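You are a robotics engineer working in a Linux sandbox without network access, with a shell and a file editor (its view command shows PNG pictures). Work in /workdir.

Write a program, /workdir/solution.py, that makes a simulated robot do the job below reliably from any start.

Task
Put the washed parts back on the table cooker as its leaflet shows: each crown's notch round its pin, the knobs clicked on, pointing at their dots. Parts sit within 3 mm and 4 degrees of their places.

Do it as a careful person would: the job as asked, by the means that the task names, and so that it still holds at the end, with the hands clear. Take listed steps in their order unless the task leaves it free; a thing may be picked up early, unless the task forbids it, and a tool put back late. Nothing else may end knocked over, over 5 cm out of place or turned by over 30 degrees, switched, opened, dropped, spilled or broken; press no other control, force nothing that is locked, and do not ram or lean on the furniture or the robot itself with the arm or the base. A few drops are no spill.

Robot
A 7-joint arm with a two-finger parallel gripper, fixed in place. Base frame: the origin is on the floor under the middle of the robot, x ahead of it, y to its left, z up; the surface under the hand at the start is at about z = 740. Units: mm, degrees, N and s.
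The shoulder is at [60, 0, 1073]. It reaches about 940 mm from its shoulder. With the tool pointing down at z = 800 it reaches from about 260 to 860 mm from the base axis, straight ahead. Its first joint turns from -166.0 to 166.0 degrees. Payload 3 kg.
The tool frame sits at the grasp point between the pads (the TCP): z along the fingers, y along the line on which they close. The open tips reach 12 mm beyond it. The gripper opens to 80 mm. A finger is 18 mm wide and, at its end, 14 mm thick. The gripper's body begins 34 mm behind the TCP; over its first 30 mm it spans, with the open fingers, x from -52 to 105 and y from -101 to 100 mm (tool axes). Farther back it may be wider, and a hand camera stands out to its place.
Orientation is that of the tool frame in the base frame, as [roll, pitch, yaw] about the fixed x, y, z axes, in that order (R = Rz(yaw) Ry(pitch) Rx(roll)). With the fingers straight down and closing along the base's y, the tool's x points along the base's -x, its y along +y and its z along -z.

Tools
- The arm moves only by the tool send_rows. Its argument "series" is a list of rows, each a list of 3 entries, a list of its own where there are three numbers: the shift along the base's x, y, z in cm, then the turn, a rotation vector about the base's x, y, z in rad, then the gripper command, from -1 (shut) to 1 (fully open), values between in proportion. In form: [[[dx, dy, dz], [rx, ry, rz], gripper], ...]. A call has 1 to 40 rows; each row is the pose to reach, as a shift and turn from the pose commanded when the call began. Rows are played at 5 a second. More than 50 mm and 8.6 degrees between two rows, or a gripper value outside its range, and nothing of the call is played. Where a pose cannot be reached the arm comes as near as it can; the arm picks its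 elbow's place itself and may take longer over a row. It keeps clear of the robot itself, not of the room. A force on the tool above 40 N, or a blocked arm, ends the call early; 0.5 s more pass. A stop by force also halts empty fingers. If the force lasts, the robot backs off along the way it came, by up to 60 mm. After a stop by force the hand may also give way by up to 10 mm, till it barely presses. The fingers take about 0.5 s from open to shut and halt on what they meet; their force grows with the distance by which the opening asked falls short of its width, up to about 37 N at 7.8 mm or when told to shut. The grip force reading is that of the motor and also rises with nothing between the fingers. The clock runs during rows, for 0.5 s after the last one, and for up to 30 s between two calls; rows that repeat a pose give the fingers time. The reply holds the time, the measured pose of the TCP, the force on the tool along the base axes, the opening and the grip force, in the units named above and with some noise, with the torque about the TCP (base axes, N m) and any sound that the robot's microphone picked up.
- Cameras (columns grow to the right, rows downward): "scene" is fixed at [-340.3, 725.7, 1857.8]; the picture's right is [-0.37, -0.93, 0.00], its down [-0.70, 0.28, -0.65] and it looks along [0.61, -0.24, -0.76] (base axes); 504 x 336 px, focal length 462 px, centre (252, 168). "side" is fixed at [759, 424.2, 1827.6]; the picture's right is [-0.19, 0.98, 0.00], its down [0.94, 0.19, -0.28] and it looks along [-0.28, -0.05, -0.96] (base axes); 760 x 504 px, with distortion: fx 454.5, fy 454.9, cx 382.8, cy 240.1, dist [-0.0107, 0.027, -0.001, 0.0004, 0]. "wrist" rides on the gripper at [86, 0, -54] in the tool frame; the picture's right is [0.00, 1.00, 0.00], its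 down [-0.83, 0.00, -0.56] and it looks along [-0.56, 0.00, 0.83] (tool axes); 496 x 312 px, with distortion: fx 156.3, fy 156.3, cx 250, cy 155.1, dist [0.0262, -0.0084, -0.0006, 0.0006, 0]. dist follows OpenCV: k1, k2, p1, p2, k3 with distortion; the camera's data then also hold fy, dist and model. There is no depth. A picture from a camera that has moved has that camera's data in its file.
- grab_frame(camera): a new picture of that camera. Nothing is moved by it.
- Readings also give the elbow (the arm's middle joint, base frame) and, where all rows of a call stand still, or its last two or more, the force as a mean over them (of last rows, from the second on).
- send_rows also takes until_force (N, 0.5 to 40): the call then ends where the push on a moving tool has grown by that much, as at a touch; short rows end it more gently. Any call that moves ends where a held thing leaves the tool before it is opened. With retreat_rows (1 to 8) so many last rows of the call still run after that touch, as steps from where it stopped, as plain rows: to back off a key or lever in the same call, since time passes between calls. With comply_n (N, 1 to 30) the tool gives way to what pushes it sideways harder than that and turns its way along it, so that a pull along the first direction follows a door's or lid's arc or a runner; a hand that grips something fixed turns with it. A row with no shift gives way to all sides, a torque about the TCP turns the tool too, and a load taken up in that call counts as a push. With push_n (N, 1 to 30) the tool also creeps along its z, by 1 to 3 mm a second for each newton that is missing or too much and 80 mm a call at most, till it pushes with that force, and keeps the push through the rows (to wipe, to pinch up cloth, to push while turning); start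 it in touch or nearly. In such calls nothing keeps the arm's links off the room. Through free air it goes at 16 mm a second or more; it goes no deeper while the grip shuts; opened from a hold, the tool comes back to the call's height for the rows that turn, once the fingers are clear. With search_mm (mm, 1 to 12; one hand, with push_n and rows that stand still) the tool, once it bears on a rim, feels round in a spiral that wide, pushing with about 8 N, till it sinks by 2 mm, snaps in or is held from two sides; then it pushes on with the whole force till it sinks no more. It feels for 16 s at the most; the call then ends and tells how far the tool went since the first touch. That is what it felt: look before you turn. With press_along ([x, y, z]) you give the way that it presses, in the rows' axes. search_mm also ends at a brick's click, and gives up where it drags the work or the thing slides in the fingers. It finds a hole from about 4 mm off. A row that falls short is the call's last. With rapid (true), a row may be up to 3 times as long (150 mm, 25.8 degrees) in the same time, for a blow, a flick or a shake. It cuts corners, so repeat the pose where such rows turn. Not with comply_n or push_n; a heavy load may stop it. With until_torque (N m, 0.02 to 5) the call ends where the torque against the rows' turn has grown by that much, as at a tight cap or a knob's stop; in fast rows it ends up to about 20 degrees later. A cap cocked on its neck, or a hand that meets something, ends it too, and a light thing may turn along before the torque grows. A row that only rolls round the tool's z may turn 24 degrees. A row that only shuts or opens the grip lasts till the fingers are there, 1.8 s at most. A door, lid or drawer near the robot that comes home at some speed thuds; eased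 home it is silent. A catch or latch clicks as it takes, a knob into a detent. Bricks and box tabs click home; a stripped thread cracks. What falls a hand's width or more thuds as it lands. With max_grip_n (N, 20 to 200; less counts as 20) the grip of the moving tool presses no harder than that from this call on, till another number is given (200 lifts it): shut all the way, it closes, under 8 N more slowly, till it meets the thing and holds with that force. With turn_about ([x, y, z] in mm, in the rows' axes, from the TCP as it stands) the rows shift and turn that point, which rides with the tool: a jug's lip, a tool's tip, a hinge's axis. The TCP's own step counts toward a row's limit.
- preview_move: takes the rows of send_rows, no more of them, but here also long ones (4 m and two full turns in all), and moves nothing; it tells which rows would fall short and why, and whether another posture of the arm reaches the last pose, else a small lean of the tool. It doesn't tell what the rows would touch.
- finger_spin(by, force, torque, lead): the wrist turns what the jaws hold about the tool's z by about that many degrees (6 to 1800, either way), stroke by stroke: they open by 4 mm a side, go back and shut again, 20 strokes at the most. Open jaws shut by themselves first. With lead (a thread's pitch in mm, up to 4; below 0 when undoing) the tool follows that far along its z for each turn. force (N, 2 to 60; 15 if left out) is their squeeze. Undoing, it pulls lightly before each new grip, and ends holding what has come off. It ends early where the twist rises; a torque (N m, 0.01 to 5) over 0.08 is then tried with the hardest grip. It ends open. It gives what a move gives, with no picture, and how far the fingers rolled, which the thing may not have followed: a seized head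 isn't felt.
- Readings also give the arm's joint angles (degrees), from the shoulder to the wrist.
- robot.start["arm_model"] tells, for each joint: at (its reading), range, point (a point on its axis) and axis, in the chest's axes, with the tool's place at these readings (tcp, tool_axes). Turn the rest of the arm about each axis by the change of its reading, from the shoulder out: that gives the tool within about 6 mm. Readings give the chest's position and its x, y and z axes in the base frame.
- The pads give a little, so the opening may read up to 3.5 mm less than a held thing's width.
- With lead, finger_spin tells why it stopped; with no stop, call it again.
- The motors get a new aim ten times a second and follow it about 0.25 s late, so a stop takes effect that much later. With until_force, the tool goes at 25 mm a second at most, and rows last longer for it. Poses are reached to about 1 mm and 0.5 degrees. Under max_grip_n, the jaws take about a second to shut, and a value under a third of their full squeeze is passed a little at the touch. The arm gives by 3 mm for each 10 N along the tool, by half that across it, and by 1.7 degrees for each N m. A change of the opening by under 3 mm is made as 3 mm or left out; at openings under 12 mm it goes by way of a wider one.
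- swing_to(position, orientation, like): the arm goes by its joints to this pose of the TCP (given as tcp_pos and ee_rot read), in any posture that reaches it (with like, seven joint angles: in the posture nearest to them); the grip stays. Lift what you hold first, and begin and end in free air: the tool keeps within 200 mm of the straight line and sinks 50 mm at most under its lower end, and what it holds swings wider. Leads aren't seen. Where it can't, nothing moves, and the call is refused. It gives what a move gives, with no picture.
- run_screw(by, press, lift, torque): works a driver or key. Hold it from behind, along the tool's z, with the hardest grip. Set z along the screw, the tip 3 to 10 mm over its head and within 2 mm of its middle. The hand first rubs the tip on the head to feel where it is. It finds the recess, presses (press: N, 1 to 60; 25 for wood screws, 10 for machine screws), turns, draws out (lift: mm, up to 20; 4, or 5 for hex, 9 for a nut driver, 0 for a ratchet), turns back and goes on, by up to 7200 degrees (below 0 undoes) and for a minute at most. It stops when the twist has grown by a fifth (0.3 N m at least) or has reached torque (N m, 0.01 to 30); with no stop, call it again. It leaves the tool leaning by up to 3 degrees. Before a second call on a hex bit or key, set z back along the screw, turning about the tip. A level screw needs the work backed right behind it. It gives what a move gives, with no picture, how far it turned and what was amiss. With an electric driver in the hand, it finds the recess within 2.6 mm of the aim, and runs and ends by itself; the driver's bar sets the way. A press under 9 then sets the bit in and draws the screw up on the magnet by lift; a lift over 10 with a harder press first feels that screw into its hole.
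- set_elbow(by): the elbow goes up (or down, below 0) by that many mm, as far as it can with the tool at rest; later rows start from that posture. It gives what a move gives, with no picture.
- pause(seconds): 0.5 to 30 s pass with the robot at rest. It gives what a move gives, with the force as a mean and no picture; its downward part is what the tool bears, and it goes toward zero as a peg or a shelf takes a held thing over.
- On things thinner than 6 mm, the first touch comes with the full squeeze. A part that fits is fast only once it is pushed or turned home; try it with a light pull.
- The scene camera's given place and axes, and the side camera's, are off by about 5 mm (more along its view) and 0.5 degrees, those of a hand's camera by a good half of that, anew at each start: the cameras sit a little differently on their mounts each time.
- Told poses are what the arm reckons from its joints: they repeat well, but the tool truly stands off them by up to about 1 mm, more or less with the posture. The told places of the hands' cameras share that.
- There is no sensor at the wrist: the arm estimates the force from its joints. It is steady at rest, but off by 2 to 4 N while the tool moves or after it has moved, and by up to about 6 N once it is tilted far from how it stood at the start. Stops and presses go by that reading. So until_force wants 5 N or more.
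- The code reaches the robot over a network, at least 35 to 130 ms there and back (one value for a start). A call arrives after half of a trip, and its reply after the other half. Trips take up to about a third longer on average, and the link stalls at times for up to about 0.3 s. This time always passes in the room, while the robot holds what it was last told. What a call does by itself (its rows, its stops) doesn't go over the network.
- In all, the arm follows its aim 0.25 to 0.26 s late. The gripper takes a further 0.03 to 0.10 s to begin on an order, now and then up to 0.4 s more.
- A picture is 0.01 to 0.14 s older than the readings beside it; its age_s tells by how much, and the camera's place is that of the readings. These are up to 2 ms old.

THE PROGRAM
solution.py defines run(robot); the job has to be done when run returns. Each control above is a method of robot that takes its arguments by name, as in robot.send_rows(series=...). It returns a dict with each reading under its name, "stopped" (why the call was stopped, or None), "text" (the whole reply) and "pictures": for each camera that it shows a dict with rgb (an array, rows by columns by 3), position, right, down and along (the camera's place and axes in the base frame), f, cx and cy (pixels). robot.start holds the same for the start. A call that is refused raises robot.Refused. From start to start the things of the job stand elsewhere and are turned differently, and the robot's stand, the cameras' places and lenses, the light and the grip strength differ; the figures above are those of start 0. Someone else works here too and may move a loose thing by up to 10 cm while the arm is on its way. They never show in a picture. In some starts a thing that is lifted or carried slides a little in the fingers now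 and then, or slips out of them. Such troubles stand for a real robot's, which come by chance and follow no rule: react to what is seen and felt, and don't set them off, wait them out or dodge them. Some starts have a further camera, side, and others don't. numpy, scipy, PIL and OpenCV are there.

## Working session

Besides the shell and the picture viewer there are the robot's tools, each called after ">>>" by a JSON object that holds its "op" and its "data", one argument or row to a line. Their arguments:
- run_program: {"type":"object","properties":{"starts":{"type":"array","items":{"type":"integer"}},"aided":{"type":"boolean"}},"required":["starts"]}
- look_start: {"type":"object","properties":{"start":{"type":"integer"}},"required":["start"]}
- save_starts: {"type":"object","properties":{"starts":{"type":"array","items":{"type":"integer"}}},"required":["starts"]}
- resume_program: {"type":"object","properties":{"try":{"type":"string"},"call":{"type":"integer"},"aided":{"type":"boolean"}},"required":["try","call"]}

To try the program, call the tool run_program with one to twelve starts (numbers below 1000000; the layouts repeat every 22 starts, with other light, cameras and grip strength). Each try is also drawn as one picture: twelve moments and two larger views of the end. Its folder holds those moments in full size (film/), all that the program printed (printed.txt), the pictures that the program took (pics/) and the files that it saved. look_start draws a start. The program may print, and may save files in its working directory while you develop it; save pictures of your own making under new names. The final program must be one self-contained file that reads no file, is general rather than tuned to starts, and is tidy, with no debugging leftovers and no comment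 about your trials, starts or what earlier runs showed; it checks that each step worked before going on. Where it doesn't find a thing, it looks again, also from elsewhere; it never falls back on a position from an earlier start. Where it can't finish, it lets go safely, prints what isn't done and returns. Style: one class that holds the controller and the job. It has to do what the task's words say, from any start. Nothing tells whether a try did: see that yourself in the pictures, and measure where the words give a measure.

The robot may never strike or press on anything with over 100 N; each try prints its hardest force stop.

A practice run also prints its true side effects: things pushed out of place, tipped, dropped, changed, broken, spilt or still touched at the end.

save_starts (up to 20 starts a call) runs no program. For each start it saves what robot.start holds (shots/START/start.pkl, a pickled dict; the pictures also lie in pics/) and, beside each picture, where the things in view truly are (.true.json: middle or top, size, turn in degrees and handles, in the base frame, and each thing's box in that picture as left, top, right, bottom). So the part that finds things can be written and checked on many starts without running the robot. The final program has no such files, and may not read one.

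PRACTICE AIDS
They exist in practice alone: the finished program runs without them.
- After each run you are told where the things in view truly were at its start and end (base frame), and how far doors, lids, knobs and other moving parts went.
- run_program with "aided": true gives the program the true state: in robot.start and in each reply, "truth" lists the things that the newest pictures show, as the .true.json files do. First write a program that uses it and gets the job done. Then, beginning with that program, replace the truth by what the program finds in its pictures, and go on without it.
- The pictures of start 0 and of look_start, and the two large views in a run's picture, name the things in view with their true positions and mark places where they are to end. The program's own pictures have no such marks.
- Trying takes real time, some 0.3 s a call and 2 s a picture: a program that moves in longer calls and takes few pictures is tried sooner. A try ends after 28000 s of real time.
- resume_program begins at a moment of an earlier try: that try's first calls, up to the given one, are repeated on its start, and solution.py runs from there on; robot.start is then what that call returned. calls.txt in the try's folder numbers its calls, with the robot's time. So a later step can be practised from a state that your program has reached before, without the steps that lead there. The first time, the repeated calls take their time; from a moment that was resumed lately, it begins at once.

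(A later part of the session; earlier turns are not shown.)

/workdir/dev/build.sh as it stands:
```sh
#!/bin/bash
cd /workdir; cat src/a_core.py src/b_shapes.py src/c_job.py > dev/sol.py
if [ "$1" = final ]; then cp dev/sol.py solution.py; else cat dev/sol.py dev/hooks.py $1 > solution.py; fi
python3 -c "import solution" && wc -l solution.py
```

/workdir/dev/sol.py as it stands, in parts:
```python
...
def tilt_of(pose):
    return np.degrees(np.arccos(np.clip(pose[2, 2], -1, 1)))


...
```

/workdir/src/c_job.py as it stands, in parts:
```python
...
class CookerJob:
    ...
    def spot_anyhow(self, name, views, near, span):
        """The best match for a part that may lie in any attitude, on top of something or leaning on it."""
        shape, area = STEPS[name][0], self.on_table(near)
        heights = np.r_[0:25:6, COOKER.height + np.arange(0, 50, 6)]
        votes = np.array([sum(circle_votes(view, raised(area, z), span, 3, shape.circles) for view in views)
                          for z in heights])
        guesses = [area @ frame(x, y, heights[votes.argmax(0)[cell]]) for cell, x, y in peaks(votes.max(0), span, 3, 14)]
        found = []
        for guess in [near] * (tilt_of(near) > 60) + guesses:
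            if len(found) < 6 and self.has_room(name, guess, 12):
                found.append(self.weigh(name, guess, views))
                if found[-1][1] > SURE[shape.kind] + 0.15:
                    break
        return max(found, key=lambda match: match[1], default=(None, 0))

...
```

```bash
cd /workdir; python3 - <<'E'
s=open('src/c_job.py').read()
s=s.replace("""        for guess in [near] * (tilt_of(near) > 60) + guesses:""","""        for guess in [near] + guesses if tilt_of(near) > 60 else guesses:""")
open('src/c_job.py','w').write(s)
E
dev/build.sh; cat runs/022_start7/trace.txt | cut -c1-220 | grep -v "examine\|fit " 
```

```text
1347 solution.py
   29 calib [ 0.24 -0.69  6.09  0.07 -0.13  0.18] [661.   312.87 803.15] -45.06
   38 == large crown cpu 16
   57   notch 63.8 lead 0.70
   57  located [305.9 370.3 753.3] yaw 64 tilt 0 [('large burner crown', [304.0, 369.0, 752.0], 64.0, 0)]
   57  plan 0.9 head 186 -> 77 lean 0 0 z 21 w 60 strain 0.0 0.0 stoop 0.0 0.0 out 0.0 clear [25. 25. 25.  7.]  cpu 17
   71   grip 0 58.1 39.2
   79   play 8 8 z 825.8 want 817.4 gap 58.1   in row 7: TOUCH
   84   notch -45.2 lead 1.65
   84 == small crown cpu 18
   94   notch -97.1 lead 1.20
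   94  located [472.7 177.  753.3] yaw -97 tilt 0 [('small burner crown', [471.0, 177.0, 752.0], -97.0, 0)]
   94  plan 0.9 head 68 -> 120 lean 0 0 z 21 w 46 strain 0.0 0.0 stoop 0.0 0.0 out 0.0 clear [23. 19. 25.  7.]  cpu 18
  106   grip 0 43.7 38.9
  114   play 8 8 z 824.7 want 817.2 gap 43.7   in row 7: TOUCH
  120   notch -45.0 lead 1.29
  120 == large cap cpu 19
  123  located [543.8 109.  746.1] yaw 0 tilt 0 [('large burner cap', [542.0, 109.0, 745.0], 90.0, 0)]
  123  plan 0.1 head 75 -> 75 lean 0 0 z 13 w 60 strain 0.0 0.0 stoop 0.1 0.0 out 0.0 clear [24. 25. 25.  9.]  cpu 19
  134   grip 0 58.6 38.5
  142   play 8 7 z 835.9 want 829.0 gap 58.6   in row 7: TOUCH
  148 == small cap cpu 20
  152  located [374.4 283.  746.1] yaw 0 tilt 0 [('small burner cap', [372.0, 283.0, 745.0], -46.0, 0)]
  152  plan 0.3 head 75 -> 75 lean 0 0 z 13 w 46 strain 0.2 0.0 stoop 0.1 0.0 out 0.0 clear [21. 12. 25.  9.]  cpu 20
  164   grip 0 45.1 39.2
  172   play 8 8 z 836.3 want 828.8 gap 45.1   in row 7: TOUCH
  178 == left pan support cpu 21
  182  located [464.4 563.3 762.8] yaw 25 tilt 0 [('pan support', [462.0, 563.0, 762.0], 25.0, 0)]
  182  plan 0.2 head 205 -> 225 lean 0 0 z 44 w 6 strain 0.0 0.0 stoop 0.0 0.0 out 0.0 clear [22. 25. 25.  6.]  cpu 23
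  197   grip 0 5.7 39.3
  205   play 8 8 z 846.8 want 840.3 gap 5.7   in row 8: TOUCH
  213 == right pan support cpu 26
  217  located [912.2 124.7 762.8] yaw 61 tilt 0 [('pan support', [910.0, 125.0, 762.0], -29.0, 0)]
  217  plan 6.4 head 61 -> 45 lean 10 10 z 45 w 6 strain 5.2 0.0 stoop 0.0 0.0 out 0.0 clear [13. 25. 25. 12.]  cpu 28
  230   grip 0 5.7 38.9
  238   play 8 8 z 848.2 want 841.4 gap 5.7   in row 7: TOUCH
  245 == coffee pot ring cpu 30
  249  located [740.8  11.2 747.1] yaw 11 tilt 0 [('coffee pot ring', [739.0, 11.0, 746.0], 132.0, 0)]
  249  plan 0.4 head 27 -> 90 lean 0 0 z 14 w 27 strain 0.0 0.0 stoop 0.0 0.0 out 0.0 clear [20. 25. 25. 10.]  cpu 31
  262   grip 0 27.8 39.0
  270   play 8 8 z 855.2 want 847.9 gap 27.8   in row 7: TOUCH
  277 == left knob cpu 33
  282  located [433.1 257.4 752.8] yaw -137 tilt 0 [('cooker knob', [431.0, 257.0, 752.0], -138.0, 0)]
  282  plan 5.5 head 268 -> 210 lean 0 0 z 22 w 33 strain 1.3 0.3 stoop 0.0 0.0 out 0.0 clear [10. 25. 25. 25.] LAY [-210. -239.] tilt 0 -> 0 cpu 43
  308   grip 0 33.5 38.9
  313   play 8 13 z 763.0 want 751.0 gap 33.5   in row 9: TOUCH
  321  located [344.6 292.5 752.8] yaw 166 tilt 0 [('cooker knob', [342.0, 292.0, 752.0], 166.0, 0)]
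  321  plan 4.4 head 121 -> 270 lean 0 0 z 22 w 12 strain 0.3 2.5 stoop 0.0 0.0 out 0.0 clear [20. 25. 25. 10.]  cpu 45
  334   grip 0 11.9 38.8
  343   play 8 10 z 825.3 want 817.6 gap 11.9   in row 8: TOUCH
  345   play 25 9 z 824.3 want 811.4 gap 11.9 snap  in row 6: TOUCH
  348 == right knob cpu 46
  355  located [619.4  24.8 752.8] yaw -156 tilt 0 [('cooker knob', [617.0, 25.0, 752.0], -157.0, 0)]
  355  plan 2.5 head 99 -> 60 lean 0 0 z 13 w 36 strain 0.0 0.0 stoop 0.1 0.1 out 0.0 clear [25. 25. 22. 25.] LAY [ 170. -239.] tilt 0 -> 0 cpu 48
  369   grip 0 34.8 39.1
  374   play 8 11 z 754.3 want 742.3 gap 34.8   in row 6: TOUCH
  378  located [613.2  21.8 752.8] yaw 165 tilt 0 [('cooker knob', [611.0, 22.0, 752.0], 164.0, 0)]
  378  plan 2.1 head -60 -> 90 lean 10 10 z 23 w 12 strain 0.2 0.0 stoop 0.0 0.0 out 0.0 clear [25. 25. 14.  9.]  cpu 50
  394   grip 0 11.9 38.8
  403   play 8 10 z 827.6 want 819.2 gap 11.9   in row 8: TOUCH
  405   play 25 9 z 826.0 want 813.3 gap 11.9 snap  in row 7: TOUCH
  408 == inspect
  424 end cpu 54
```

>>> {"op": "run_program", "data": {
  "starts": [14,1,9,3],
  "aided": true
}}

```text
start 14: the program ran to its end; ended at 388 s after 215 calls; force stops 0; side effects: none; picture: runs/023_start14/film.png
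truly, at the start (base frame, mm): large burner crown middle [140.0, 545.0, 752.0], turned -152.0 degrees; large burner cap middle [448.0, 264.0, 745.0], turned 136.0 degrees; pan support middle [395.0, 771.0, 762.0], turned 42.0 degrees; small burner crown middle [418.0, 342.0, 752.0], turned -40.0 degrees; small burner cap middle [280.0, 453.0, 745.0], turned -20.0 degrees; pan support middle [800.0, 302.0, 762.0], turned -31.0 degrees; coffee pot ring middle [662.0, 172.0, 746.0], turned -21.0 degrees; cooker knob middle [365.0, 381.0, 752.0], turned 18.0 degrees; cooker knob middle [545.0, 206.0, 752.0], turned -45.0 degrees; table cooker middle [542.0, 478.0, 780.0], turned -45.0 degrees
truly, at the end (base frame, mm): large burner crown middle [482.0, 560.0, 815.0], turned -45.0 degrees; large burner cap middle [482.0, 560.0, 827.0], turned 137.0 degrees; pan support middle [482.0, 560.0, 824.0], turned 45.0 degrees; small burner crown middle [624.0, 418.0, 815.0], turned -46.0 degrees; small burner cap middle [624.0, 418.0, 827.0], turned -19.0 degrees; pan support middle [624.0, 419.0, 824.0], turned -45.0 degrees; coffee pot ring middle [624.0, 418.0, 846.0], turned -44.0 degrees; cooker knob middle [438.0, 438.0, 814.0], turned -45.0 degrees; cooker knob middle [501.0, 374.0, 814.0], turned -45.0 degrees; table cooker middle [542.0, 478.0, 780.0], turned -45.0 degrees; cooker leaflet middle [758.0, 625.0, 873.0], turned -45.0 degrees; glass peg middle [164.0, 765.0, 801.0], turned 135.0 degrees; glass peg middle [196.0, 797.0, 801.0], turned 135.0 degrees; glass peg middle [132.0, 733.0, 801.0], turned 135.0 degrees; divider middle [227.0, 828.0, 800.0], turned -45.0 degrees; divider middle [259.0, 860.0, 800.0], turned -45.0 degrees
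All parts are in their places.

start 1: the program ran to its end; ended at 556 s after 269 calls; force stops 0; side effects: none; picture: runs/023_start1/film.png
truly, at the start (base frame, mm): large burner crown middle [342.0, 477.0, 752.0], turned -31.0 degrees; large burner cap middle [586.0, 238.0, 745.0], turned 55.0 degrees; pan support middle [470.0, 648.0, 762.0], turned 168.0 degrees; small burner crown middle [505.0, 283.0, 752.0], turned 179.0 degrees; small burner cap middle [391.0, 399.0, 745.0], turned -114.0 degrees; pan support middle [912.0, 229.0, 762.0], turned -46.0 degrees; coffee pot ring middle [794.0, 68.0, 746.0], turned -74.0 degrees; cooker knob middle [454.0, 357.0, 752.0], turned 56.0 degrees; cooker knob middle [655.0, 145.0, 752.0], turned -171.0 degrees; table cooker middle [683.0, 407.0, 780.0], turned -45.0 degrees
truly, at the end (base frame, mm): large burner crown middle [624.0, 489.0, 815.0], turned -45.0 degrees; large burner cap middle [624.0, 489.0, 827.0], turned 53.0 degrees; pan support middle [624.0, 489.0, 824.0], turned 135.0 degrees; small burner crown middle [766.0, 348.0, 815.0], turned -45.0 degrees; small burner cap middle [766.0, 348.0, 827.0], turned -114.0 degrees; pan support middle [765.0, 347.0, 824.0], turned -45.0 degrees; coffee pot ring middle [765.0, 347.0, 846.0], turned -106.0 degrees; cooker knob middle [579.0, 367.0, 814.0], turned -45.0 degrees; cooker knob middle [643.0, 303.0, 814.0], turned -45.0 degrees; table cooker middle [683.0, 407.0, 780.0], turned -45.0 degrees; cooker leaflet middle [848.0, 651.0, 873.0], turned -40.0 degrees; glass peg middle [305.0, 694.0, 801.0], turned 135.0 degrees; glass peg middle [337.0, 726.0, 801.0], turned 135.0 degrees; glass peg middle [274.0, 663.0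, 801.0], turned 135.0 degrees; divider middle [368.0, 757.0, 800.0], turned -45.0 degrees; divider middle [400.0, 789.0, 800.0], turned -45.0 degrees
large cap: it slipped in the fingers
All parts are in their places.

start 9: the program ran to its end; ended at 441 s after 229 calls; force stops 0; side effects: none; picture: runs/023_start9/film.png
truly, at the start (base frame, mm): large burner crown middle [347.0, 523.0, 752.0], turned 154.0 degrees; large burner cap middle [521.0, 199.0, 745.0], turned -66.0 degrees; pan support middle [427.0, 652.0, 762.0], turned -37.0 degrees; small burner crown middle [482.0, 273.0, 752.0], turned 39.0 degrees; small burner cap middle [302.0, 386.0, 745.0], turned 84.0 degrees; pan support middle [825.0, 194.0, 762.0], turned 53.0 degrees; coffee pot ring middle [709.0, 81.0, 746.0], turned -21.0 degrees; cooker knob middle [413.0, 352.0, 752.0], turned 37.0 degrees; cooker knob middle [574.0, 142.0, 752.0], turned -35.0 degrees; glass peg middle [203.0, 663.0, 801.0], turned 135.0 degrees; drain stopper middle [136.0, 602.0, 752.0], turned 135.0 degrees; glass peg middle [235.0, 694.0, 801.0], turned 135.0 degrees; glass peg middle [267.0, 726.0, 801.0], turned 135.0 degrees; peg tip middle [72.0, 666.0, 750.0], turned 135.0 degrees; peg tip middle [112.0, 706.0, 750.0], turned 135.0 degrees; divider middle [298.0, 757.0, 800.0], turned -45.0 degrees
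truly, at the end (base frame, mm): large burner crown middle [553.0, 490.0, 815.0], turned -45.0 degrees; large burner cap middle [553.0, 490.0, 827.0], turned -66.0 degrees; pan support middle [553.0, 490.0, 824.0], turned -45.0 degrees; small burner crown middle [695.0, 348.0, 815.0], turned -45.0 degrees; small burner cap middle [695.0, 348.0, 827.0], turned 84.0 degrees; pan support middle [695.0, 347.0, 824.0], turned 45.0 degrees; coffee pot ring middle [695.0, 348.0, 846.0], turned -45.0 degrees; cooker knob middle [508.0, 367.0, 814.0], turned -44.0 degrees; cooker knob middle [572.0, 303.0, 814.0], turned -45.0 degrees; table cooker middle [612.0, 407.0, 780.0], turned -45.0 degrees; cooker leaflet middle [820.0, 569.0, 873.0], turned -49.0 degrees; glass peg middle [235.0, 694.0, 801.0], turned 135.0 degrees; glass peg middle [267.0, 726.0, 801.0], turned 135.0 degrees; glass peg middle [203.0, 663.0, 801.0], turned 135.0 degrees; divider middle [298.0, 757.0, 800.0], turned -45.0 degrees; divider middle [329.0, 789.0, 800.0], turned -45.0 degrees
All parts are in their places.

start 3: the program ran to its end; ended at 518 s after 261 calls; force stops 0; side effects: none; picture: runs/023_start3/film.png
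truly, at the start (base frame, mm): large burner crown middle [162.0, 565.0, 752.0], turned -43.0 degrees; large burner cap middle [452.0, 195.0, 745.0], turned 119.0 degrees; pan support middle [366.0, 688.0, 762.0], turned 161.0 degrees; small burner crown middle [376.0, 259.0, 752.0], turned 37.0 degrees; small burner cap middle [260.0, 353.0, 745.0], turned -19.0 degrees; pan support middle [819.0, 199.0, 762.0], turned -71.0 degrees; coffee pot ring middle [644.0, 36.0, 746.0], turned -41.0 degrees; cooker knob middle [369.0, 344.0, 752.0], turned 127.0 degrees; cooker knob middle [561.0, 141.0, 752.0], turned 136.0 degrees; table cooker middle [542.0, 407.0, 780.0], turned -45.0 degrees
truly, at the end (base frame, mm): large burner crown middle [483.0, 490.0, 815.0], turned -45.0 degrees; large burner cap middle [483.0, 490.0, 827.0], turned 124.0 degrees; pan support middle [482.0, 489.0, 824.0], turned 135.0 degrees; small burner crown middle [624.0, 348.0, 815.0], turned -45.0 degrees; small burner cap middle [624.0, 348.0, 827.0], turned -19.0 degrees; pan support middle [624.0, 348.0, 824.0], turned -46.0 degrees; coffee pot ring middle [624.0, 348.0, 846.0], turned -45.0 degrees; cooker knob middle [438.0, 367.0, 814.0], turned -45.0 degrees; cooker knob middle [501.0, 303.0, 814.0], turned -45.0 degrees; table cooker middle [542.0, 407.0, 780.0], turned -45.0 degrees; cooker leaflet middle [799.0, 574.0, 873.0], turned -43.0 degrees; glass peg middle [164.0, 694.0, 801.0], turned 135.0 degrees; glass peg middle [196.0, 726.0, 801.0], turned 135.0 degrees; glass peg middle [132.0, 663.0, 801.0], turned 135.0 degrees; divider middle [227.0, 757.0, 800.0], turned -45.0 degrees; divider middle [259.0, 789.0, 800.0], turned -45.0 degrees
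large crown: it slipped in the fingers
small crown: it isn't where it was
All parts are in their places.
```

```bash
cd /workdir; cat runs/023_start1/trace.txt | cut -c1-220 | sed -n '/== large cap/,/== small cap/p' ; cat runs/023_start3/trace.txt | cut -c1-220 | sed -n '/== large crown/,/== large cap/p'
```

```text
  143 == large cap cpu 26
  148   examine cap 30 [26] [586.9 238.2 739.3] -0.0  0.58
  151   examine cap 30 [26, 27] [586.8 238.4 739.3] -0.0  0.64
  151  located [586.8 238.4 744.3] yaw -0 tilt 0 [('large burner cap', [586.0, 238.0, 745.0], 55.0, 0)]
  151   misfit [254.2 -82.    0.    0. ]
  151  plan 1.1 head 90 -> 90 lean 10 10 z 14 w 60 strain 0.0 0.0 stoop 0.2 0.0 out 0.0 clear [13. 25. 25.  9.]  cpu 27
  159   fit pick cap [28] [-0.2 -0.  -0.  -0.  -0.   0. ] 0.56
  165   grip 0 58.8 43.1
  165   fit pick cap [29] [-0.5  0.1  0.   0.  -0.  -0. ] 0.61
  166   play 17 z 855.5 want 860.1 gap 0.0   in row 4: the held thing left the tool
  166 !! it slipped in the fingers
  167   grip 0 0.0 33.0
  170 == large cap cpu 27
  178   examine cap 30 [30, 31] [586.5 236.3 739.3] 0.0  0.73
  178   examine cap 30 [30, 31] [580.1 236.9 769.3] -33.7  tilt 90 0.11
  178   examine cap 30 [30, 31] [586.5 236.2 749.3] -6.6  tilt 180 0.62
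  178   examine cap 30 [30, 31] [586.6 236.5 739.8] 0.6 ASKEW tilt 6 0.73
  178   examine cap 30 [30, 31] [586.5 236.1 746.9] -172.3 ASKEW tilt 178 0.65
  195   examine cap 30 [32, 33, 34] [586.5 236.4 739.3] 0.0  0.68
  195   examine cap 30 [32, 33, 34] [575.3 239.7 769.3] -8.7  tilt 90 0.11
  195   examine cap 30 [32, 33, 34] [586.6 236.1 749.3] 90.0  tilt 180 0.56
  195   examine cap 30 [32, 33, 34] [586.4 236.2 739.8] 0.2 ASKEW tilt 2 0.70
  195   examine cap 30 [32, 33, 34] [586.6 236.4 747.3] 99.7 ASKEW tilt 179 0.63
  195  located [586.5 236.4 744.3] yaw 0 tilt 0 [('large burner cap', [586.0, 236.0, 745.0], 53.0, 0)]
  195   misfit [256.2 -82.    0.    0. ]
  195  plan 0.9 head 90 -> 90 lean 10 10 z 14 w 60 strain 0.0 0.0 stoop 0.2 0.0 out 0.0 clear [15. 25. 25.  9.]  cpu 46
  214   fit pick cap [35] [-0.2  0.1 -0.  -0.  -0.   0. ] 0.59
  219   grip 0 58.8 43.1
  219   fit pick cap [36] [-0.3  0.6  0.   0.   0.  -0. ] 0.59
  223   fit check_hold cap [37] [ 0.  -0.  -0.1 -0.   0.  -0. ] 0.61
  223   fit check_cooker cooker [37] [-0.3  0.   0.  -0.   0.   0.1] 0.54
  227   play 8 8 z 835.9 want 828.7 gap 58.8   in row 8: TOUCH
  227   fit check_hold cap [38] [-0.   0.  -0.1 -0.   0.  -0. ] 0.65
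  227   misfit [ 0.5 -0.   0.   0. ]
  234   fit sits cap [39, 40] [ 0.6  0.2  0.  -0.  -0.   0. ] 0.51
  234   fit sits cap [39, 40] [ 1.1 -0.3  1.   0.4 -3.5 -0. ] 0.55
  234   misfit [0.7 0.  0.  0. ]
  234 == small cap cpu 47
   38 == large crown cpu 19
   55   examine crown 30 [9] [161.3 564.9 741. ] 2.0  0.68
   62   examine crown 30 [10] [161.7 565.  741. ] 4.5  0.58
   62   notch -43.5 lead 1.12
   62  located [161.7 565.  753.2] yaw -43 tilt 0 [('large burner crown', [162.0, 565.0, 752.0], -43.0, 0)]
   62   misfit [328.9 -62.5   0.    1.7]
   62  plan 2.4 head 156 -> 154 lean 0 0 z 21 w 60 strain 0.0 0.0 stoop 0.0 0.0 out 1.3 clear [25. 25. 25.  7.]  cpu 20
   71   fit pick crown [11] [-0.3 -0.5 -0.   0.   0.   0.1] 0.59
   76   grip 0 58.1 32.1
   76   fit pick crown [12] [ 0.   0.2 -0.   0.   0.  -0.2] 0.57
   79   play 19 z 850.4 want 850.3 gap 0.0 thud  in row 10: the held thing left the tool
   79 !! it slipped in the fingers
   80   grip 0 0.0 24.9
   83 == large crown cpu 20
   91   examine crown 30 [13, 14] [316.7 556.1 741. ] 2.7  0.66
   91   examine crown 30 [13, 14] [332.5 564.3 770.5] -152.7  tilt 90 0.22
   91   examine crown 30 [13, 14] [316.8 555.9 765.4] -90.0  tilt 180 0.45
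   91   examine crown 30 [13, 14] [317.8 554.8 740.1] 3.0 ASKEW tilt 5 0.68
   91   examine crown 30 [13, 14] [320.4 561.7 775.7] 29.8 ASKEW tilt 147 0.51
  104   examine crown 30 [15, 16, 17] [316.8 556.2 741. ] 14.3  0.65
  104   examine crown 30 [15, 16, 17] [299.  552.2 770.5] 15.6  tilt 90 0.22
  104   examine crown 30 [15, 16, 17] [313.6 555.6 765.4] 90.0  tilt 180 0.35
  104   examine crown 30 [15, 16, 17] [317.1 556.3 739.9] 13.2 ASKEW tilt 1 0.66
  104   examine crown 30 [15, 16, 17] [325.  562.1 769.3] 83.8 ASKEW tilt 148 0.37
  115   examine crown 30 [18] [316.5 556.6 741. ] 17.9  0.56
  115   notch -54.1 lead 1.57
  115  located [316.5 556.6 753.2] yaw -54 tilt 0 [('large burner crown', [317.0, 557.0, 752.0], -54.0, 0)]
  115   misfit [178.4 -62.5   0.    8.9]
  115  plan 3.1 head 197 -> 206 lean 10 10 z 22 w 60 strain 0.0 0.0 stoop 0.0 0.0 out 0.0 clear [13. 15. 25.  7.]  cpu 29
  124   fit pick crown [19] [ 0.3 -0.3 -0.  -0.   0.   0. ] 0.47
  130   grip 0 58.1 32.0
  130   fit pick crown [20] [ 0.1 -0.4  0.  -0.   0.   0.1] 0.55
  133   fit check_hold crown [21] [-0.  -0.  -0.6 -0.   0.1  0.1] 0.63
  133   fit check_hold crown [21] [-0.  0. -0. -0. -0.  0.] 0.15
  133   SLID [-0.6 -0.   3.6  0.  -2.1 -0.1]
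  133   fit check_cooker cooker [21] [-0.  -0.7  0.  -0.   0.  -0. ] 0.82
  137   play 8 7 z 830.1 want 822.4 gap 57.8   in row 6: TOUCH
  137   fit check_hold crown [22] [-0.4 -0.2 -0.9 -0.5  1.  -0.1] 0.62
  137   misfit [0.3 0.6 0.  0.2]
  142   examine crown 30 [24] [481.6 488.8 803.5] -45.3  0.49
  142   notch -45.3 lead 0.71
  142   misfit [0.3 0.  0.  0.1]
  142   fit sits crown [23, 24] [-0.1 -0.2  0.   0.   0.  -0. ] 0.48
  142   fit sits crown [23, 24] [ 0.1 -0.   1.3 -0.3  0.8 -0. ] 0.57
  142   misfit [0.2 1.3 0.9 0. ]
  142 == small crown cpu 30
  147   examine crown 23 [25] [375.4 259.2 741. ] 12.8  0.51
  153   examine crown 23 [26] [375.1 259.4 741. ] 25.1  0.48
  153   notch 37.1 lead 1.07
  153  located [375.1 259.5 753.2] yaw 37 tilt 0 [('small burner crown', [376.0, 259.0, 752.0], 37.0, 0)]
  153   misfit [262.6 -62.5   0.   82.3]
  153  plan 1.8 head 112 -> 30 lean 0 0 z 21 w 46 strain 0.3 0.0 stoop 0.0 0.0 out 0.0 clear [25. 24. 25.  6.]  cpu 30
  160   fit pick crown [27] [-1.1  1.8 -0.  -0.  -0.  -0.9] 0.03
  160 !! it isn't where it was
  164 == small crown cpu 30
  167   examine crown 23 [28] [333.3 307.6 741. ] 9.8  0.55
  173   examine crown 23 [29] [333.6 307.  741. ] 10.9  0.44
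  173   notch 34.9 lead 0.66
  173  located [333.6 307.  753.2] yaw 35 tilt 0 [('small burner crown', [334.0, 307.0, 752.0], 35.0, 0)]
  173   misfit [291.8 -62.5   0.   80.1]
  173  plan 1.8 head 110 -> 30 lean 0 0 z 21 w 46 strain 0.2 0.0 stoop 0.0 0.0 out 0.0 clear [25. 18. 25.  6.]  cpu 31
  182   fit pick crown [30] [-0.2  0.1  0.  -0.   0.  -0.5] 0.57
  187   grip 0 43.9 31.9
  187   fit pick crown [31] [ 0.5  1.   0.  -0.   0.  -0. ] 0.52
  192   fit check_hold crown [32] [-0.2 -0.1 -0.2 -0.2  0.4  0.1] 0.56
  192   fit check_cooker cooker [32] [-0.   0.4  0.  -0.  -0.   0. ] 0.79
  195   play 8 7 z 825.4 want 817.9 gap 43.9   in row 6: TOUCH
  195   fit check_hold crown [33] [-0.1 -0.1 -0.1 -0.2  0.4 -0. ] 0.61
  195   misfit [1.  0.7 0.  0.1]
  201   examine crown 23 [35] [623.  347.9 803.5] -45.0  0.52
  201   notch -45.0 lead 1.01
  201   misfit [ 0.8 -0.   0.   0.2]
  201   fit sits crown [34, 35] [-0.2  0.9  0.  -0.   0.   0.4] 0.51
  201   fit sits crown [34, 35] [-0.3 -0.3  0.  -0.7  0.8 -0.1] 0.53
  201   misfit [0.9 0.  0.  0.4]
  201 == large cap cpu 32
```

>>> {"op": "run_program", "data": {
  "starts": [20,11,13,15,17,18,19,21,10,2,16,0],
  "aided": true
}}

```text
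start 20: the program ran to its end; ended at 457 s after 229 calls; force stops 0; side effects: none; picture: runs/024_start20/film.png
truly, at the start (base frame, mm): large burner crown middle [209.0, 565.0, 752.0], turned 103.0 degrees; large burner cap middle [500.0, 170.0, 745.0], turned -119.0 degrees; pan support middle [291.0, 678.0, 762.0], turned -137.0 degrees; small burner crown middle [374.0, 296.0, 752.0], turned 177.0 degrees; small burner cap middle [193.0, 433.0, 745.0], turned 144.0 degrees; pan support middle [858.0, 348.0, 762.0], turned 52.0 degrees; coffee pot ring middle [721.0, 236.0, 746.0], turned -169.0 degrees; cooker knob middle [243.0, 373.0, 752.0], turned 96.0 degrees; cooker knob middle [613.0, 117.0, 752.0], turned 114.0 degrees; table cooker middle [506.0, 443.0, 780.0], turned -45.0 degrees
truly, at the end (base frame, mm): large burner crown middle [447.0, 525.0, 815.0], turned -44.0 degrees; large burner cap middle [448.0, 525.0, 827.0], turned -119.0 degrees; pan support middle [447.0, 525.0, 824.0], turned -135.0 degrees; small burner crown middle [589.0, 383.0, 815.0], turned -45.0 degrees; small burner cap middle [589.0, 383.0, 827.0], turned 144.0 degrees; pan support middle [588.0, 384.0, 824.0], turned -45.0 degrees; coffee pot ring middle [589.0, 383.0, 846.0], turned -105.0 degrees; cooker knob middle [402.0, 402.0, 814.0], turned -45.0 degrees; cooker knob middle [466.0, 339.0, 814.0], turned -45.0 degrees; table cooker middle [506.0, 443.0, 780.0], turned -45.0 degrees; cooker leaflet middle [635.0, 687.0, 873.0], turned -47.0 degrees; glass peg middle [129.0, 730.0, 801.0], turned 135.0 degrees; glass peg middle [161.0, 762.0, 801.0], turned 135.0 degrees; glass peg middle [97.0, 698.0, 801.0], turned 135.0 degrees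; divider middle [191.0, 792.0, 800.0], turned -45.0 degrees; divider middle [223.0, 824.0, 800.0], turned -45.0 degrees
right knob: it isn't where it was
All parts are in their places.

start 11: the program ran to its end; ended at 446 s after 228 calls; force stops 0; side effects: none; picture: runs/024_start11/film.png
truly, at the start (base frame, mm): large burner crown middle [244.0, 429.0, 752.0], turned 30.0 degrees; large burner cap middle [433.0, 249.0, 745.0], turned 135.0 degrees; pan support middle [304.0, 617.0, 762.0], turned -38.0 degrees; small burner crown middle [371.0, 305.0, 752.0], turned 133.0 degrees; small burner cap middle [161.0, 553.0, 745.0], turned -119.0 degrees; pan support middle [800.0, 211.0, 762.0], turned 136.0 degrees; coffee pot ring middle [682.0, 77.0, 746.0], turned 52.0 degrees; cooker knob middle [300.0, 330.0, 752.0], turned -73.0 degrees; cooker knob middle [534.0, 114.0, 752.0], turned 26.0 degrees; table cooker middle [542.0, 407.0, 780.0], turned -45.0 degrees
truly, at the end (base frame, mm): large burner crown middle [482.0, 490.0, 815.0], turned -45.0 degrees; large burner cap middle [482.0, 490.0, 827.0], turned 135.0 degrees; pan support middle [482.0, 489.0, 824.0], turned -45.0 degrees; small burner crown middle [624.0, 348.0, 815.0], turned -45.0 degrees; small burner cap middle [624.0, 348.0, 827.0], turned -119.0 degrees; pan support middle [624.0, 347.0, 824.0], turned 135.0 degrees; coffee pot ring middle [624.0, 348.0, 846.0], turned 14.0 degrees; cooker knob middle [438.0, 367.0, 814.0], turned -45.0 degrees; cooker knob middle [501.0, 303.0, 814.0], turned -45.0 degrees; table cooker middle [542.0, 407.0, 780.0], turned -45.0 degrees; cooker leaflet middle [734.0, 585.0, 873.0], turned -42.0 degrees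; glass peg middle [164.0, 694.0, 801.0], turned 135.0 degrees; glass peg middle [196.0, 726.0, 801.0], turned 135.0 degrees; glass peg middle [132.0, 663.0, 801.0], turned 135.0 degrees; divider middle [227.0, 757.0, 800.0], turned -45.0 degrees; divider middle [259.0, 789.0, 800.0], turned -45.0 degrees
right pan support: it slipped in the fingers
All parts are in their places.

start 13: the program ran to its end; ended at 557 s after 274 calls; force stops 0; side effects: none; picture: runs/024_start13/film.png
truly, at the start (base frame, mm): large burner crown middle [203.0, 553.0, 752.0], turned 24.0 degrees; large burner cap middle [349.0, 151.0, 745.0], turned 145.0 degrees; pan support middle [327.0, 728.0, 762.0], turned -142.0 degrees; small burner crown middle [283.0, 258.0, 752.0], turned -74.0 degrees; small burner cap middle [146.0, 360.0, 745.0], turned -84.0 degrees; pan support middle [706.0, 221.0, 762.0], turned 47.0 degrees; coffee pot ring middle [538.0, 24.0, 746.0], turned 10.0 degrees; cooker knob middle [225.0, 322.0, 752.0], turned -73.0 degrees; cooker knob middle [455.0, 108.0, 752.0], turned -76.0 degrees; glass peg middle [26.0, 627.0, 801.0], turned 135.0 degrees; glass peg middle [58.0, 659.0, 801.0], turned 135.0 degrees; drain stopper middle [-41.0, 567.0, 752.0], turned 135.0 degrees; glass peg middle [90.0, 691.0, 801.0], turned 135.0 degrees
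truly, at the end (base frame, mm): large burner crown middle [376.0, 453.0, 815.0], turned -46.0 degrees; large burner cap middle [376.0, 454.0, 827.0], turned 145.0 degrees; pan support middle [518.0, 313.0, 824.0], turned -135.0 degrees; small burner crown middle [518.0, 312.0, 815.0], turned -45.0 degrees; small burner cap middle [518.0, 312.0, 827.0], turned -84.0 degrees; pan support middle [376.0, 454.0, 824.0], turned 45.0 degrees; coffee pot ring middle [518.0, 312.0, 846.0], turned 75.0 degrees; cooker knob middle [332.0, 332.0, 814.0], turned -45.0 degrees; cooker knob middle [395.0, 268.0, 814.0], turned -45.0 degrees; table cooker middle [435.0, 372.0, 780.0], turned -45.0 degrees; cooker leaflet middle [618.0, 566.0, 873.0], turned -49.0 degrees; glass peg middle [58.0, 659.0, 801.0], turned 135.0 degrees; glass peg middle [90.0, 691.0, 801.0], turned 135.0 degrees; glass peg middle [26.0, 627.0, 801.0], turned 135.0 degrees; divider middle [121.0, 722.0, 800.0], turned -45.0 degrees; divider middle [153.0, 754.0, 800.0], turned -45.0 degrees
small crown: the arm didn't arrive (out of reach)
small crown: the arm didn't arrive (out of reach)
All parts are in their places.

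start 15: the program ran to its end; ended at 2599 s after 578 calls; force stops 0; side effects: none; picture: runs/024_start15/film.png
truly, at the start (base frame, mm): large burner crown middle [147.0, 517.0, 752.0], turned 122.0 degrees; large burner cap middle [452.0, 153.0, 745.0], turned -171.0 degrees; pan support middle [408.0, 728.0, 762.0], turned 52.0 degrees; small burner crown middle [358.0, 233.0, 752.0], turned -76.0 degrees; small burner cap middle [198.0, 404.0, 745.0], turned 129.0 degrees; pan support middle [758.0, 195.0, 762.0], turned -42.0 degrees; coffee pot ring middle [618.0, 79.0, 746.0], turned -43.0 degrees; cooker knob middle [243.0, 447.0, 752.0], turned 59.0 degrees; cooker knob middle [521.0, 36.0, 752.0], turned -42.0 degrees; glass peg middle [97.0, 627.0, 801.0], turned 135.0 degrees; drain stopper middle [30.0, 567.0, 752.0], turned 135.0 degrees; glass peg middle [129.0, 659.0, 801.0], turned 135.0 degrees; glass peg middle [161.0, 691.0, 801.0], turned 135.0 degrees; peg tip middle [-34.0, 631.0, 750.0], turned 135.0 degrees; peg tip middle [6.0, 670.0, 750.0], turned 135.0 degrees; peg block middle [161.0, 691.0, 753.0], turned -45.0 degrees
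truly, at the end (base frame, mm): large burner crown middle [447.0, 454.0, 815.0], turned -45.0 degrees; large burner cap middle [447.0, 454.0, 827.0], turned -169.0 degrees; pan support middle [408.0, 728.0, 762.0], turned 52.0 degrees; small burner crown middle [589.0, 312.0, 815.0], turned -45.0 degrees; small burner cap middle [198.0, 404.0, 745.0], turned 129.0 degrees; pan support middle [758.0, 195.0, 762.0], turned -42.0 degrees; coffee pot ring middle [618.0, 79.0, 746.0], turned -43.0 degrees; cooker knob middle [243.0, 447.0, 752.0], turned 59.0 degrees; cooker knob middle [521.0, 36.0, 752.0], turned -42.0 degrees; table cooker middle [506.0, 372.0, 780.0], turned -45.0 degrees; cooker leaflet middle [775.0, 518.0, 873.0], turned -43.0 degrees
large cap: it slipped in the fingers
large cap: it wasn't found
large cap: it wasn't found
large cap: it wasn't found
large cap: it wasn't found
large cap: it wasn't found
large cap: it wasn't found
large cap: it wasn't found
Not done: large cap, small cap, left pan support, right pan support, coffee pot ring, left knob, right knob

start 17: the program ran to its end; ended at 431 s after 216 calls; force stops 0; side effects: none; picture: runs/024_start17/film.png
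truly, at the start (base frame, mm): large burner crown middle [267.0, 609.0, 752.0], turned -102.0 degrees; large burner cap middle [561.0, 161.0, 745.0], turned -111.0 degrees; pan support middle [408.0, 737.0, 762.0], turned -146.0 degrees; small burner crown middle [474.0, 282.0, 752.0], turned -126.0 degrees; small burner cap middle [276.0, 462.0, 745.0], turned -140.0 degrees; pan support middle [863.0, 274.0, 762.0], turned 126.0 degrees; coffee pot ring middle [695.0, 65.0, 746.0], turned 47.0 degrees; cooker knob middle [400.0, 322.0, 752.0], turned -156.0 degrees; cooker knob middle [740.0, 216.0, 752.0], turned -156.0 degrees; table cooker middle [577.0, 443.0, 780.0], turned -45.0 degrees
truly, at the end (base frame, mm): large burner crown middle [518.0, 525.0, 815.0], turned -45.0 degrees; large burner cap middle [518.0, 525.0, 827.0], turned -112.0 degrees; pan support middle [518.0, 525.0, 824.0], turned -135.0 degrees; small burner crown middle [659.0, 383.0, 815.0], turned -45.0 degrees; small burner cap middle [660.0, 383.0, 827.0], turned -140.0 degrees; pan support middle [660.0, 383.0, 824.0], turned 135.0 degrees; coffee pot ring middle [660.0, 383.0, 846.0], turned 15.0 degrees; cooker knob middle [473.0, 402.0, 814.0], turned -46.0 degrees; cooker knob middle [537.0, 339.0, 814.0], turned -45.0 degrees; table cooker middle [577.0, 443.0, 780.0], turned -45.0 degrees; cooker leaflet middle [833.0, 618.0, 873.0], turned -45.0 degrees; glass peg middle [199.0, 730.0, 801.0], turned 135.0 degrees; glass peg middle [231.0, 762.0, 801.0], turned 135.0 degrees; glass peg middle [168.0, 698.0, 801.0], turned 135.0 degrees; divider middle [262.0, 792.0, 800.0], turned -45.0 degrees; divider middle [294.0, 824.0, 800.0], turned -45.0 degrees
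All parts are in their places.

start 18: the program ran to its end; ended at 454 s after 221 calls; force stops 0; side effects: none; picture: runs/024_start18/film.png
truly, at the start (base frame, mm): large burner crown middle [317.0, 382.0, 752.0], turned 121.0 degrees; large burner cap middle [822.0, 53.0, 745.0], turned 97.0 degrees; pan support middle [434.0, 529.0, 762.0], turned -166.0 degrees; small burner crown middle [479.0, 183.0, 752.0], turned 67.0 degrees; small burner cap middle [356.0, 283.0, 745.0], turned 151.0 degrees; pan support middle [929.0, 136.0, 762.0], turned 135.0 degrees; coffee pot ring middle [730.0, -44.0, 746.0], turned 139.0 degrees; cooker knob middle [438.0, 260.0, 752.0], turned -137.0 degrees; cooker knob middle [588.0, 63.0, 752.0], turned -13.0 degrees; glass peg middle [238.0, 556.0, 801.0], turned 135.0 degrees; glass peg middle [270.0, 588.0, 801.0], turned 135.0 degrees; glass peg middle [302.0, 620.0, 801.0], turned 135.0 degrees; drain stopper middle [171.0, 496.0, 752.0], turned 135.0 degrees; divider middle [333.0, 651.0, 800.0], turned -45.0 degrees; peg block middle [302.0, 620.0, 753.0], turned -45.0 degrees
truly, at the end (base frame, mm): large burner crown middle [589.0, 383.0, 815.0], turned -45.0 degrees; large burner cap middle [589.0, 383.0, 827.0], turned 97.0 degrees; pan support middle [589.0, 384.0, 824.0], turned -135.0 degrees; small burner crown middle [730.0, 242.0, 815.0], turned -44.0 degrees; small burner cap middle [730.0, 242.0, 827.0], turned 152.0 degrees; pan support middle [731.0, 242.0, 824.0], turned 135.0 degrees; coffee pot ring middle [730.0, 242.0, 846.0], turned 135.0 degrees; cooker knob middle [544.0, 261.0, 814.0], turned -45.0 degrees; cooker knob middle [607.0, 197.0, 814.0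], turned -45.0 degrees; table cooker middle [648.0, 301.0, 780.0], turned -45.0 degrees; cooker leaflet middle [785.0, 576.0, 873.0], turned -41.0 degrees; glass peg middle [270.0, 588.0, 801.0], turned 135.0 degrees; glass peg middle [238.0, 556.0, 801.0], turned 135.0 degrees
All parts are in their places.

start 19: the program ran to its end; ended at 466 s after 237 calls; force stops 0; side effects: none; picture: runs/024_start19/film.png
truly, at the start (base frame, mm): large burner crown middle [628.0, 317.0, 752.0], turned 135.0 degrees; large burner cap middle [563.0, -102.0, 745.0], turned 71.0 degrees; pan support middle [793.0, 248.0, 762.0], turned -3.0 degrees; small burner crown middle [600.0, 77.0, 752.0], turned 90.0 degrees; small burner cap middle [573.0, 164.0, 745.0], turned 99.0 degrees; pan support middle [838.0, -356.0, 762.0], turned -96.0 degrees; coffee pot ring middle [588.0, -347.0, 746.0], turned -124.0 degrees; cooker knob middle [595.0, -12.0, 752.0], turned -5.0 degrees; cooker knob middle [554.0, -197.0, 752.0], turned -74.0 degrees; table cooker middle [771.0, -45.0, 780.0], turned -90.0 degrees
truly, at the end (base frame, mm): large burner crown middle [787.0, 55.0, 815.0], turned -90.0 degrees; large burner cap middle [787.0, 55.0, 827.0], turned 72.0 degrees; pan support middle [787.0, 56.0, 824.0], turned 0.0 degrees; small burner crown middle [787.0, -145.0, 815.0], turned -90.0 degrees; small burner cap middle [787.0, -145.0, 827.0], turned 102.0 degrees; pan support middle [786.0, -145.0, 824.0], turned -90.0 degrees; coffee pot ring middle [787.0, -145.0, 846.0], turned -150.0 degrees; cooker knob middle [669.0, 0.0, 814.0], turned -90.0 degrees; cooker knob middle [669.0, -90.0, 814.0], turned -90.0 degrees; table cooker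 middle [771.0, -45.0, 780.0], turned -90.0 degrees; cooker leaflet middle [1040.0, -19.0, 873.0], turned -96.0 degrees; glass peg middle [707.0, 425.0, 801.0], turned 90.0 degrees; glass peg middle [752.0, 425.0, 801.0], turned 90.0 degrees; glass peg middle [662.0, 425.0, 801.0], turned 90.0 degrees; divider middle [796.0, 425.0, 800.0], turned -90.0 degrees; divider middle [841.0, 425.0, 800.0], turned -90.0 degrees
large cap: it slipped in the fingers
All parts are in their places.

start 21: the program ran to its end; ended at 452 s after 232 calls; force stops 0; side effects: none; picture: runs/024_start21/film.png
truly, at the start (base frame, mm): large burner crown middle [191.0, 497.0, 752.0], turned -24.0 degrees; large burner cap middle [332.0, 156.0, 745.0], turned 138.0 degrees; pan support middle [355.0, 728.0, 762.0], turned 132.0 degrees; small burner crown middle [293.0, 242.0, 752.0], turned -17.0 degrees; small burner cap middle [90.0, 397.0, 745.0], turned 138.0 degrees; pan support middle [790.0, 266.0, 762.0], turned 62.0 degrees; coffee pot ring middle [565.0, 86.0, 746.0], turned 81.0 degrees; cooker knob middle [210.0, 318.0, 752.0], turned 170.0 degrees; cooker knob middle [428.0, 70.0, 752.0], turned 139.0 degrees; glass peg middle [26.0, 627.0, 801.0], turned 135.0 degrees; glass peg middle [58.0, 659.0, 801.0], turned 135.0 degrees; table cooker middle [436.0, 372.0, 780.0], turned -45.0 degrees; glass peg middle [90.0, 691.0, 801.0], turned 135.0 degrees; drain stopper middle [-41.0, 567.0, 752.0], turned 135.0 degrees; divider middle [121.0, 722.0, 800.0], turned -45.0 degrees; peg block middle [90.0, 691.0, 753.0], turned -45.0 degrees
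truly, at the end (base frame, mm): large burner crown middle [376.0, 454.0, 815.0], turned -45.0 degrees; large burner cap middle [377.0, 454.0, 827.0], turned 138.0 degrees; pan support middle [377.0, 454.0, 824.0], turned 135.0 degrees; small burner crown middle [518.0, 313.0, 815.0], turned -45.0 degrees; small burner cap middle [518.0, 313.0, 827.0], turned 137.0 degrees; pan support middle [518.0, 312.0, 824.0], turned 45.0 degrees; coffee pot ring middle [518.0, 313.0, 846.0], turned 135.0 degrees; cooker knob middle [332.0, 332.0, 814.0], turned -45.0 degrees; cooker knob middle [395.0, 268.0, 814.0], turned -45.0 degrees; table cooker middle [436.0, 372.0, 780.0], turned -45.0 degrees; cooker leaflet middle [629.0, 559.0, 873.0], turned -49.0 degrees; glass peg middle [58.0, 659.0, 801.0], turned 135.0 degrees; glass peg middle [90.0, 691.0, 801.0], turned 135.0 degrees; glass peg middle [26.0, 627.0, 801.0], turned 135.0 degrees; divider middle [121.0, 722.0, 800.0], turned -45.0 degrees; divider middle [153.0, 754.0, 800.0], turned -45.0 degrees
All parts are in their places.

start 10: the program ran to its end; ended at 423 s after 229 calls; force stops 0; side effects: none; picture: runs/024_start10/film.png
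truly, at the start (base frame, mm): large burner crown middle [232.0, 526.0, 752.0], turned -69.0 degrees; large burner cap middle [535.0, 198.0, 745.0], turned 101.0 degrees; pan support middle [457.0, 693.0, 762.0], turned 146.0 degrees; small burner crown middle [481.0, 279.0, 752.0], turned -120.0 degrees; small burner cap middle [302.0, 422.0, 745.0], turned -59.0 degrees; pan support middle [865.0, 247.0, 762.0], turned 134.0 degrees; coffee pot ring middle [710.0, 101.0, 746.0], turned -143.0 degrees; cooker knob middle [404.0, 318.0, 752.0], turned -37.0 degrees; cooker knob middle [615.0, 155.0, 752.0], turned 8.0 degrees; glass peg middle [203.0, 663.0, 801.0], turned 135.0 degrees; drain stopper middle [136.0, 602.0, 752.0], turned 135.0 degrees; glass peg middle [235.0, 694.0, 801.0], turned 135.0 degrees; glass peg middle [267.0, 726.0, 801.0], turned 135.0 degrees; peg tip middle [72.0, 666.0, 750.0], turned 135.0 degrees; peg tip middle [112.0, 706.0, 750.0], turned 135.0 degrees; divider middle [298.0, 757.0, 800.0], turned -45.0 degrees
truly, at the end (base frame, mm): large burner crown middle [554.0, 489.0, 815.0], turned -45.0 degrees; large burner cap middle [553.0, 489.0, 827.0], turned 98.0 degrees; pan support middle [553.0, 490.0, 824.0], turned 135.0 degrees; small burner crown middle [695.0, 348.0, 815.0], turned -45.0 degrees; small burner cap middle [695.0, 349.0, 827.0], turned -62.0 degrees; pan support middle [695.0, 347.0, 824.0], turned 135.0 degrees; coffee pot ring middle [695.0, 348.0, 846.0], turned -165.0 degrees; cooker knob middle [508.0, 367.0, 814.0], turned -45.0 degrees; cooker knob middle [572.0, 303.0, 814.0], turned -45.0 degrees; table cooker middle [612.0, 407.0, 780.0], turned -45.0 degrees; cooker leaflet middle [871.0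, 515.0, 873.0], turned -46.0 degrees; glass peg middle [235.0, 694.0, 801.0], turned 135.0 degrees; glass peg middle [267.0, 726.0, 801.0], turned 135.0 degrees; glass peg middle [203.0, 663.0, 801.0], turned 135.0 degrees; divider middle [298.0, 757.0, 800.0], turned -45.0 degrees; divider middle [329.0, 789.0, 800.0], turned -45.0 degrees
right pan support: it isn't where it was
All parts are in their places.

start 2: the program ran to its end; ended at 701 s after 315 calls; force stops 0; side effects: none; picture: runs/024_start2/film.png
truly, at the start (base frame, mm): large burner crown middle [183.0, 592.0, 752.0], turned 59.0 degrees; large burner cap middle [503.0, 307.0, 745.0], turned -107.0 degrees; pan support middle [283.0, 683.0, 762.0], turned -46.0 degrees; small burner crown middle [433.0, 372.0, 752.0], turned -92.0 degrees; small burner cap middle [271.0, 498.0, 745.0], turned -120.0 degrees; pan support middle [882.0, 339.0, 762.0], turned -72.0 degrees; coffee pot ring middle [718.0, 218.0, 746.0], turned 91.0 degrees; cooker knob middle [403.0, 453.0, 752.0], turned 41.0 degrees; cooker knob middle [569.0, 194.0, 752.0], turned -46.0 degrees
truly, at the end (base frame, mm): large burner crown middle [518.0, 596.0, 815.0], turned -45.0 degrees; large burner cap middle [518.0, 596.0, 827.0], turned -107.0 degrees; pan support middle [518.0, 596.0, 824.0], turned -45.0 degrees; small burner crown middle [659.0, 454.0, 815.0], turned -45.0 degrees; small burner cap middle [659.0, 454.0, 827.0], turned -120.0 degrees; pan support middle [659.0, 453.0, 824.0], turned -45.0 degrees; coffee pot ring middle [659.0, 453.0, 846.0], turned 15.0 degrees; cooker knob middle [473.0, 473.0, 814.0], turned -45.0 degrees; cooker knob middle [537.0, 409.0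, 814.0], turned -45.0 degrees; table cooker middle [577.0, 513.0, 780.0], turned -45.0 degrees; cooker leaflet middle [758.0, 749.0, 873.0], turned -44.0 degrees; glass peg middle [199.0, 800.0, 801.0], turned 135.0 degrees; glass peg middle [231.0, 832.0, 801.0], turned 135.0 degrees; glass peg middle [168.0, 769.0, 801.0], turned 135.0 degrees; divider middle [262.0, 863.0, 800.0], turned -45.0 degrees; divider middle [294.0, 895.0, 800.0], turned -45.0 degrees
coffee pot ring: it doesn't sit as it should
left knob: it slipped in the fingers
All parts are in their places.

start 16: the program ran to its end; ended at 434 s after 226 calls; force stops 0; side effects: none; picture: runs/024_start16/film.png
truly, at the start (base frame, mm): large burner crown middle [254.0, 611.0, 752.0], turned -29.0 degrees; large burner cap middle [495.0, 312.0, 745.0], turned -72.0 degrees; pan support middle [360.0, 754.0, 762.0], turned -58.0 degrees; small burner crown middle [384.0, 434.0, 752.0], turned 102.0 degrees; small burner cap middle [263.0, 467.0, 745.0], turned 95.0 degrees; pan support middle [852.0, 338.0, 762.0], turned 173.0 degrees; coffee pot ring middle [692.0, 181.0, 746.0], turned 20.0 degrees; cooker knob middle [327.0, 513.0, 752.0], turned 66.0 degrees; cooker knob middle [581.0, 252.0, 752.0], turned -99.0 degrees; table cooker middle [577.0, 513.0, 780.0], turned -45.0 degrees
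truly, at the end (base frame, mm): large burner crown middle [518.0, 596.0, 815.0], turned -45.0 degrees; large burner cap middle [518.0, 596.0, 827.0], turned -73.0 degrees; pan support middle [518.0, 596.0, 824.0], turned -45.0 degrees; small burner crown middle [660.0, 454.0, 815.0], turned -45.0 degrees; small burner cap middle [659.0, 454.0, 827.0], turned 94.0 degrees; pan support middle [659.0, 454.0, 824.0], turned 135.0 degrees; coffee pot ring middle [660.0, 454.0, 846.0], turned 75.0 degrees; cooker knob middle [473.0, 473.0, 814.0], turned -45.0 degrees; cooker knob middle [537.0, 409.0, 814.0], turned -45.0 degrees; table cooker middle [577.0, 513.0, 780.0], turned -45.0 degrees; cooker leaflet middle [795.0, 728.0, 873.0], turned -47.0 degrees; glass peg middle [199.0, 800.0, 801.0], turned 135.0 degrees; glass peg middle [231.0, 832.0, 801.0], turned 135.0 degrees; glass peg middle [168.0, 769.0, 801.0], turned 135.0 degrees; divider middle [262.0, 863.0, 800.0], turned -45.0 degrees; divider middle [294.0, 895.0, 800.0], turned -45.0 degrees
All parts are in their places.

start 0: the program ran to its end; ended at 441 s after 232 calls; force stops 0; side effects: none; picture: runs/024_start0/film.png
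truly, at the start (base frame, mm): large burner crown middle [268.0, 581.0, 752.0], turned -44.0 degrees; large burner cap middle [481.0, 241.0, 745.0], turned -13.0 degrees; pan support middle [432.0, 749.0, 762.0], turned -126.0 degrees; small burner crown middle [406.0, 319.0, 752.0], turned -169.0 degrees; small burner cap middle [262.0, 434.0, 745.0], turned 140.0 degrees; pan support middle [829.0, 251.0, 762.0], turned 138.0 degrees; coffee pot ring middle [708.0, 131.0, 746.0], turned 119.0 degrees; cooker knob middle [333.0, 411.0, 752.0], turned -162.0 degrees; cooker knob middle [567.0, 190.0, 752.0], turned -164.0 degrees; table cooker middle [577.0, 443.0, 780.0], turned -45.0 degrees
truly, at the end (base frame, mm): large burner crown middle [518.0, 524.0, 815.0], turned -45.0 degrees; large burner cap middle [517.0, 525.0, 827.0], turned -12.0 degrees; pan support middle [518.0, 524.0, 824.0], turned -135.0 degrees; small burner crown middle [659.0, 383.0, 815.0], turned -45.0 degrees; small burner cap middle [659.0, 383.0, 827.0], turned 140.0 degrees; pan support middle [659.0, 384.0, 824.0], turned 135.0 degrees; coffee pot ring middle [658.0, 383.0, 846.0], turned 75.0 degrees; cooker knob middle [473.0, 402.0, 814.0], turned -44.0 degrees; cooker knob middle [537.0, 339.0, 814.0], turned -45.0 degrees; table cooker middle [577.0, 443.0, 780.0], turned -45.0 degrees; cooker leaflet middle [821.0, 630.0, 873.0], turned -47.0 degrees; glass peg middle [199.0, 730.0, 801.0], turned 135.0 degrees; glass peg middle [231.0, 762.0, 801.0], turned 135.0 degrees; glass peg middle [168.0, 698.0, 801.0], turned 135.0 degrees; divider middle [262.0, 792.0, 800.0], turned -45.0 degrees; divider middle [294.0, 824.0, 800.0], turned -45.0 degrees
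All parts are in their places.
```

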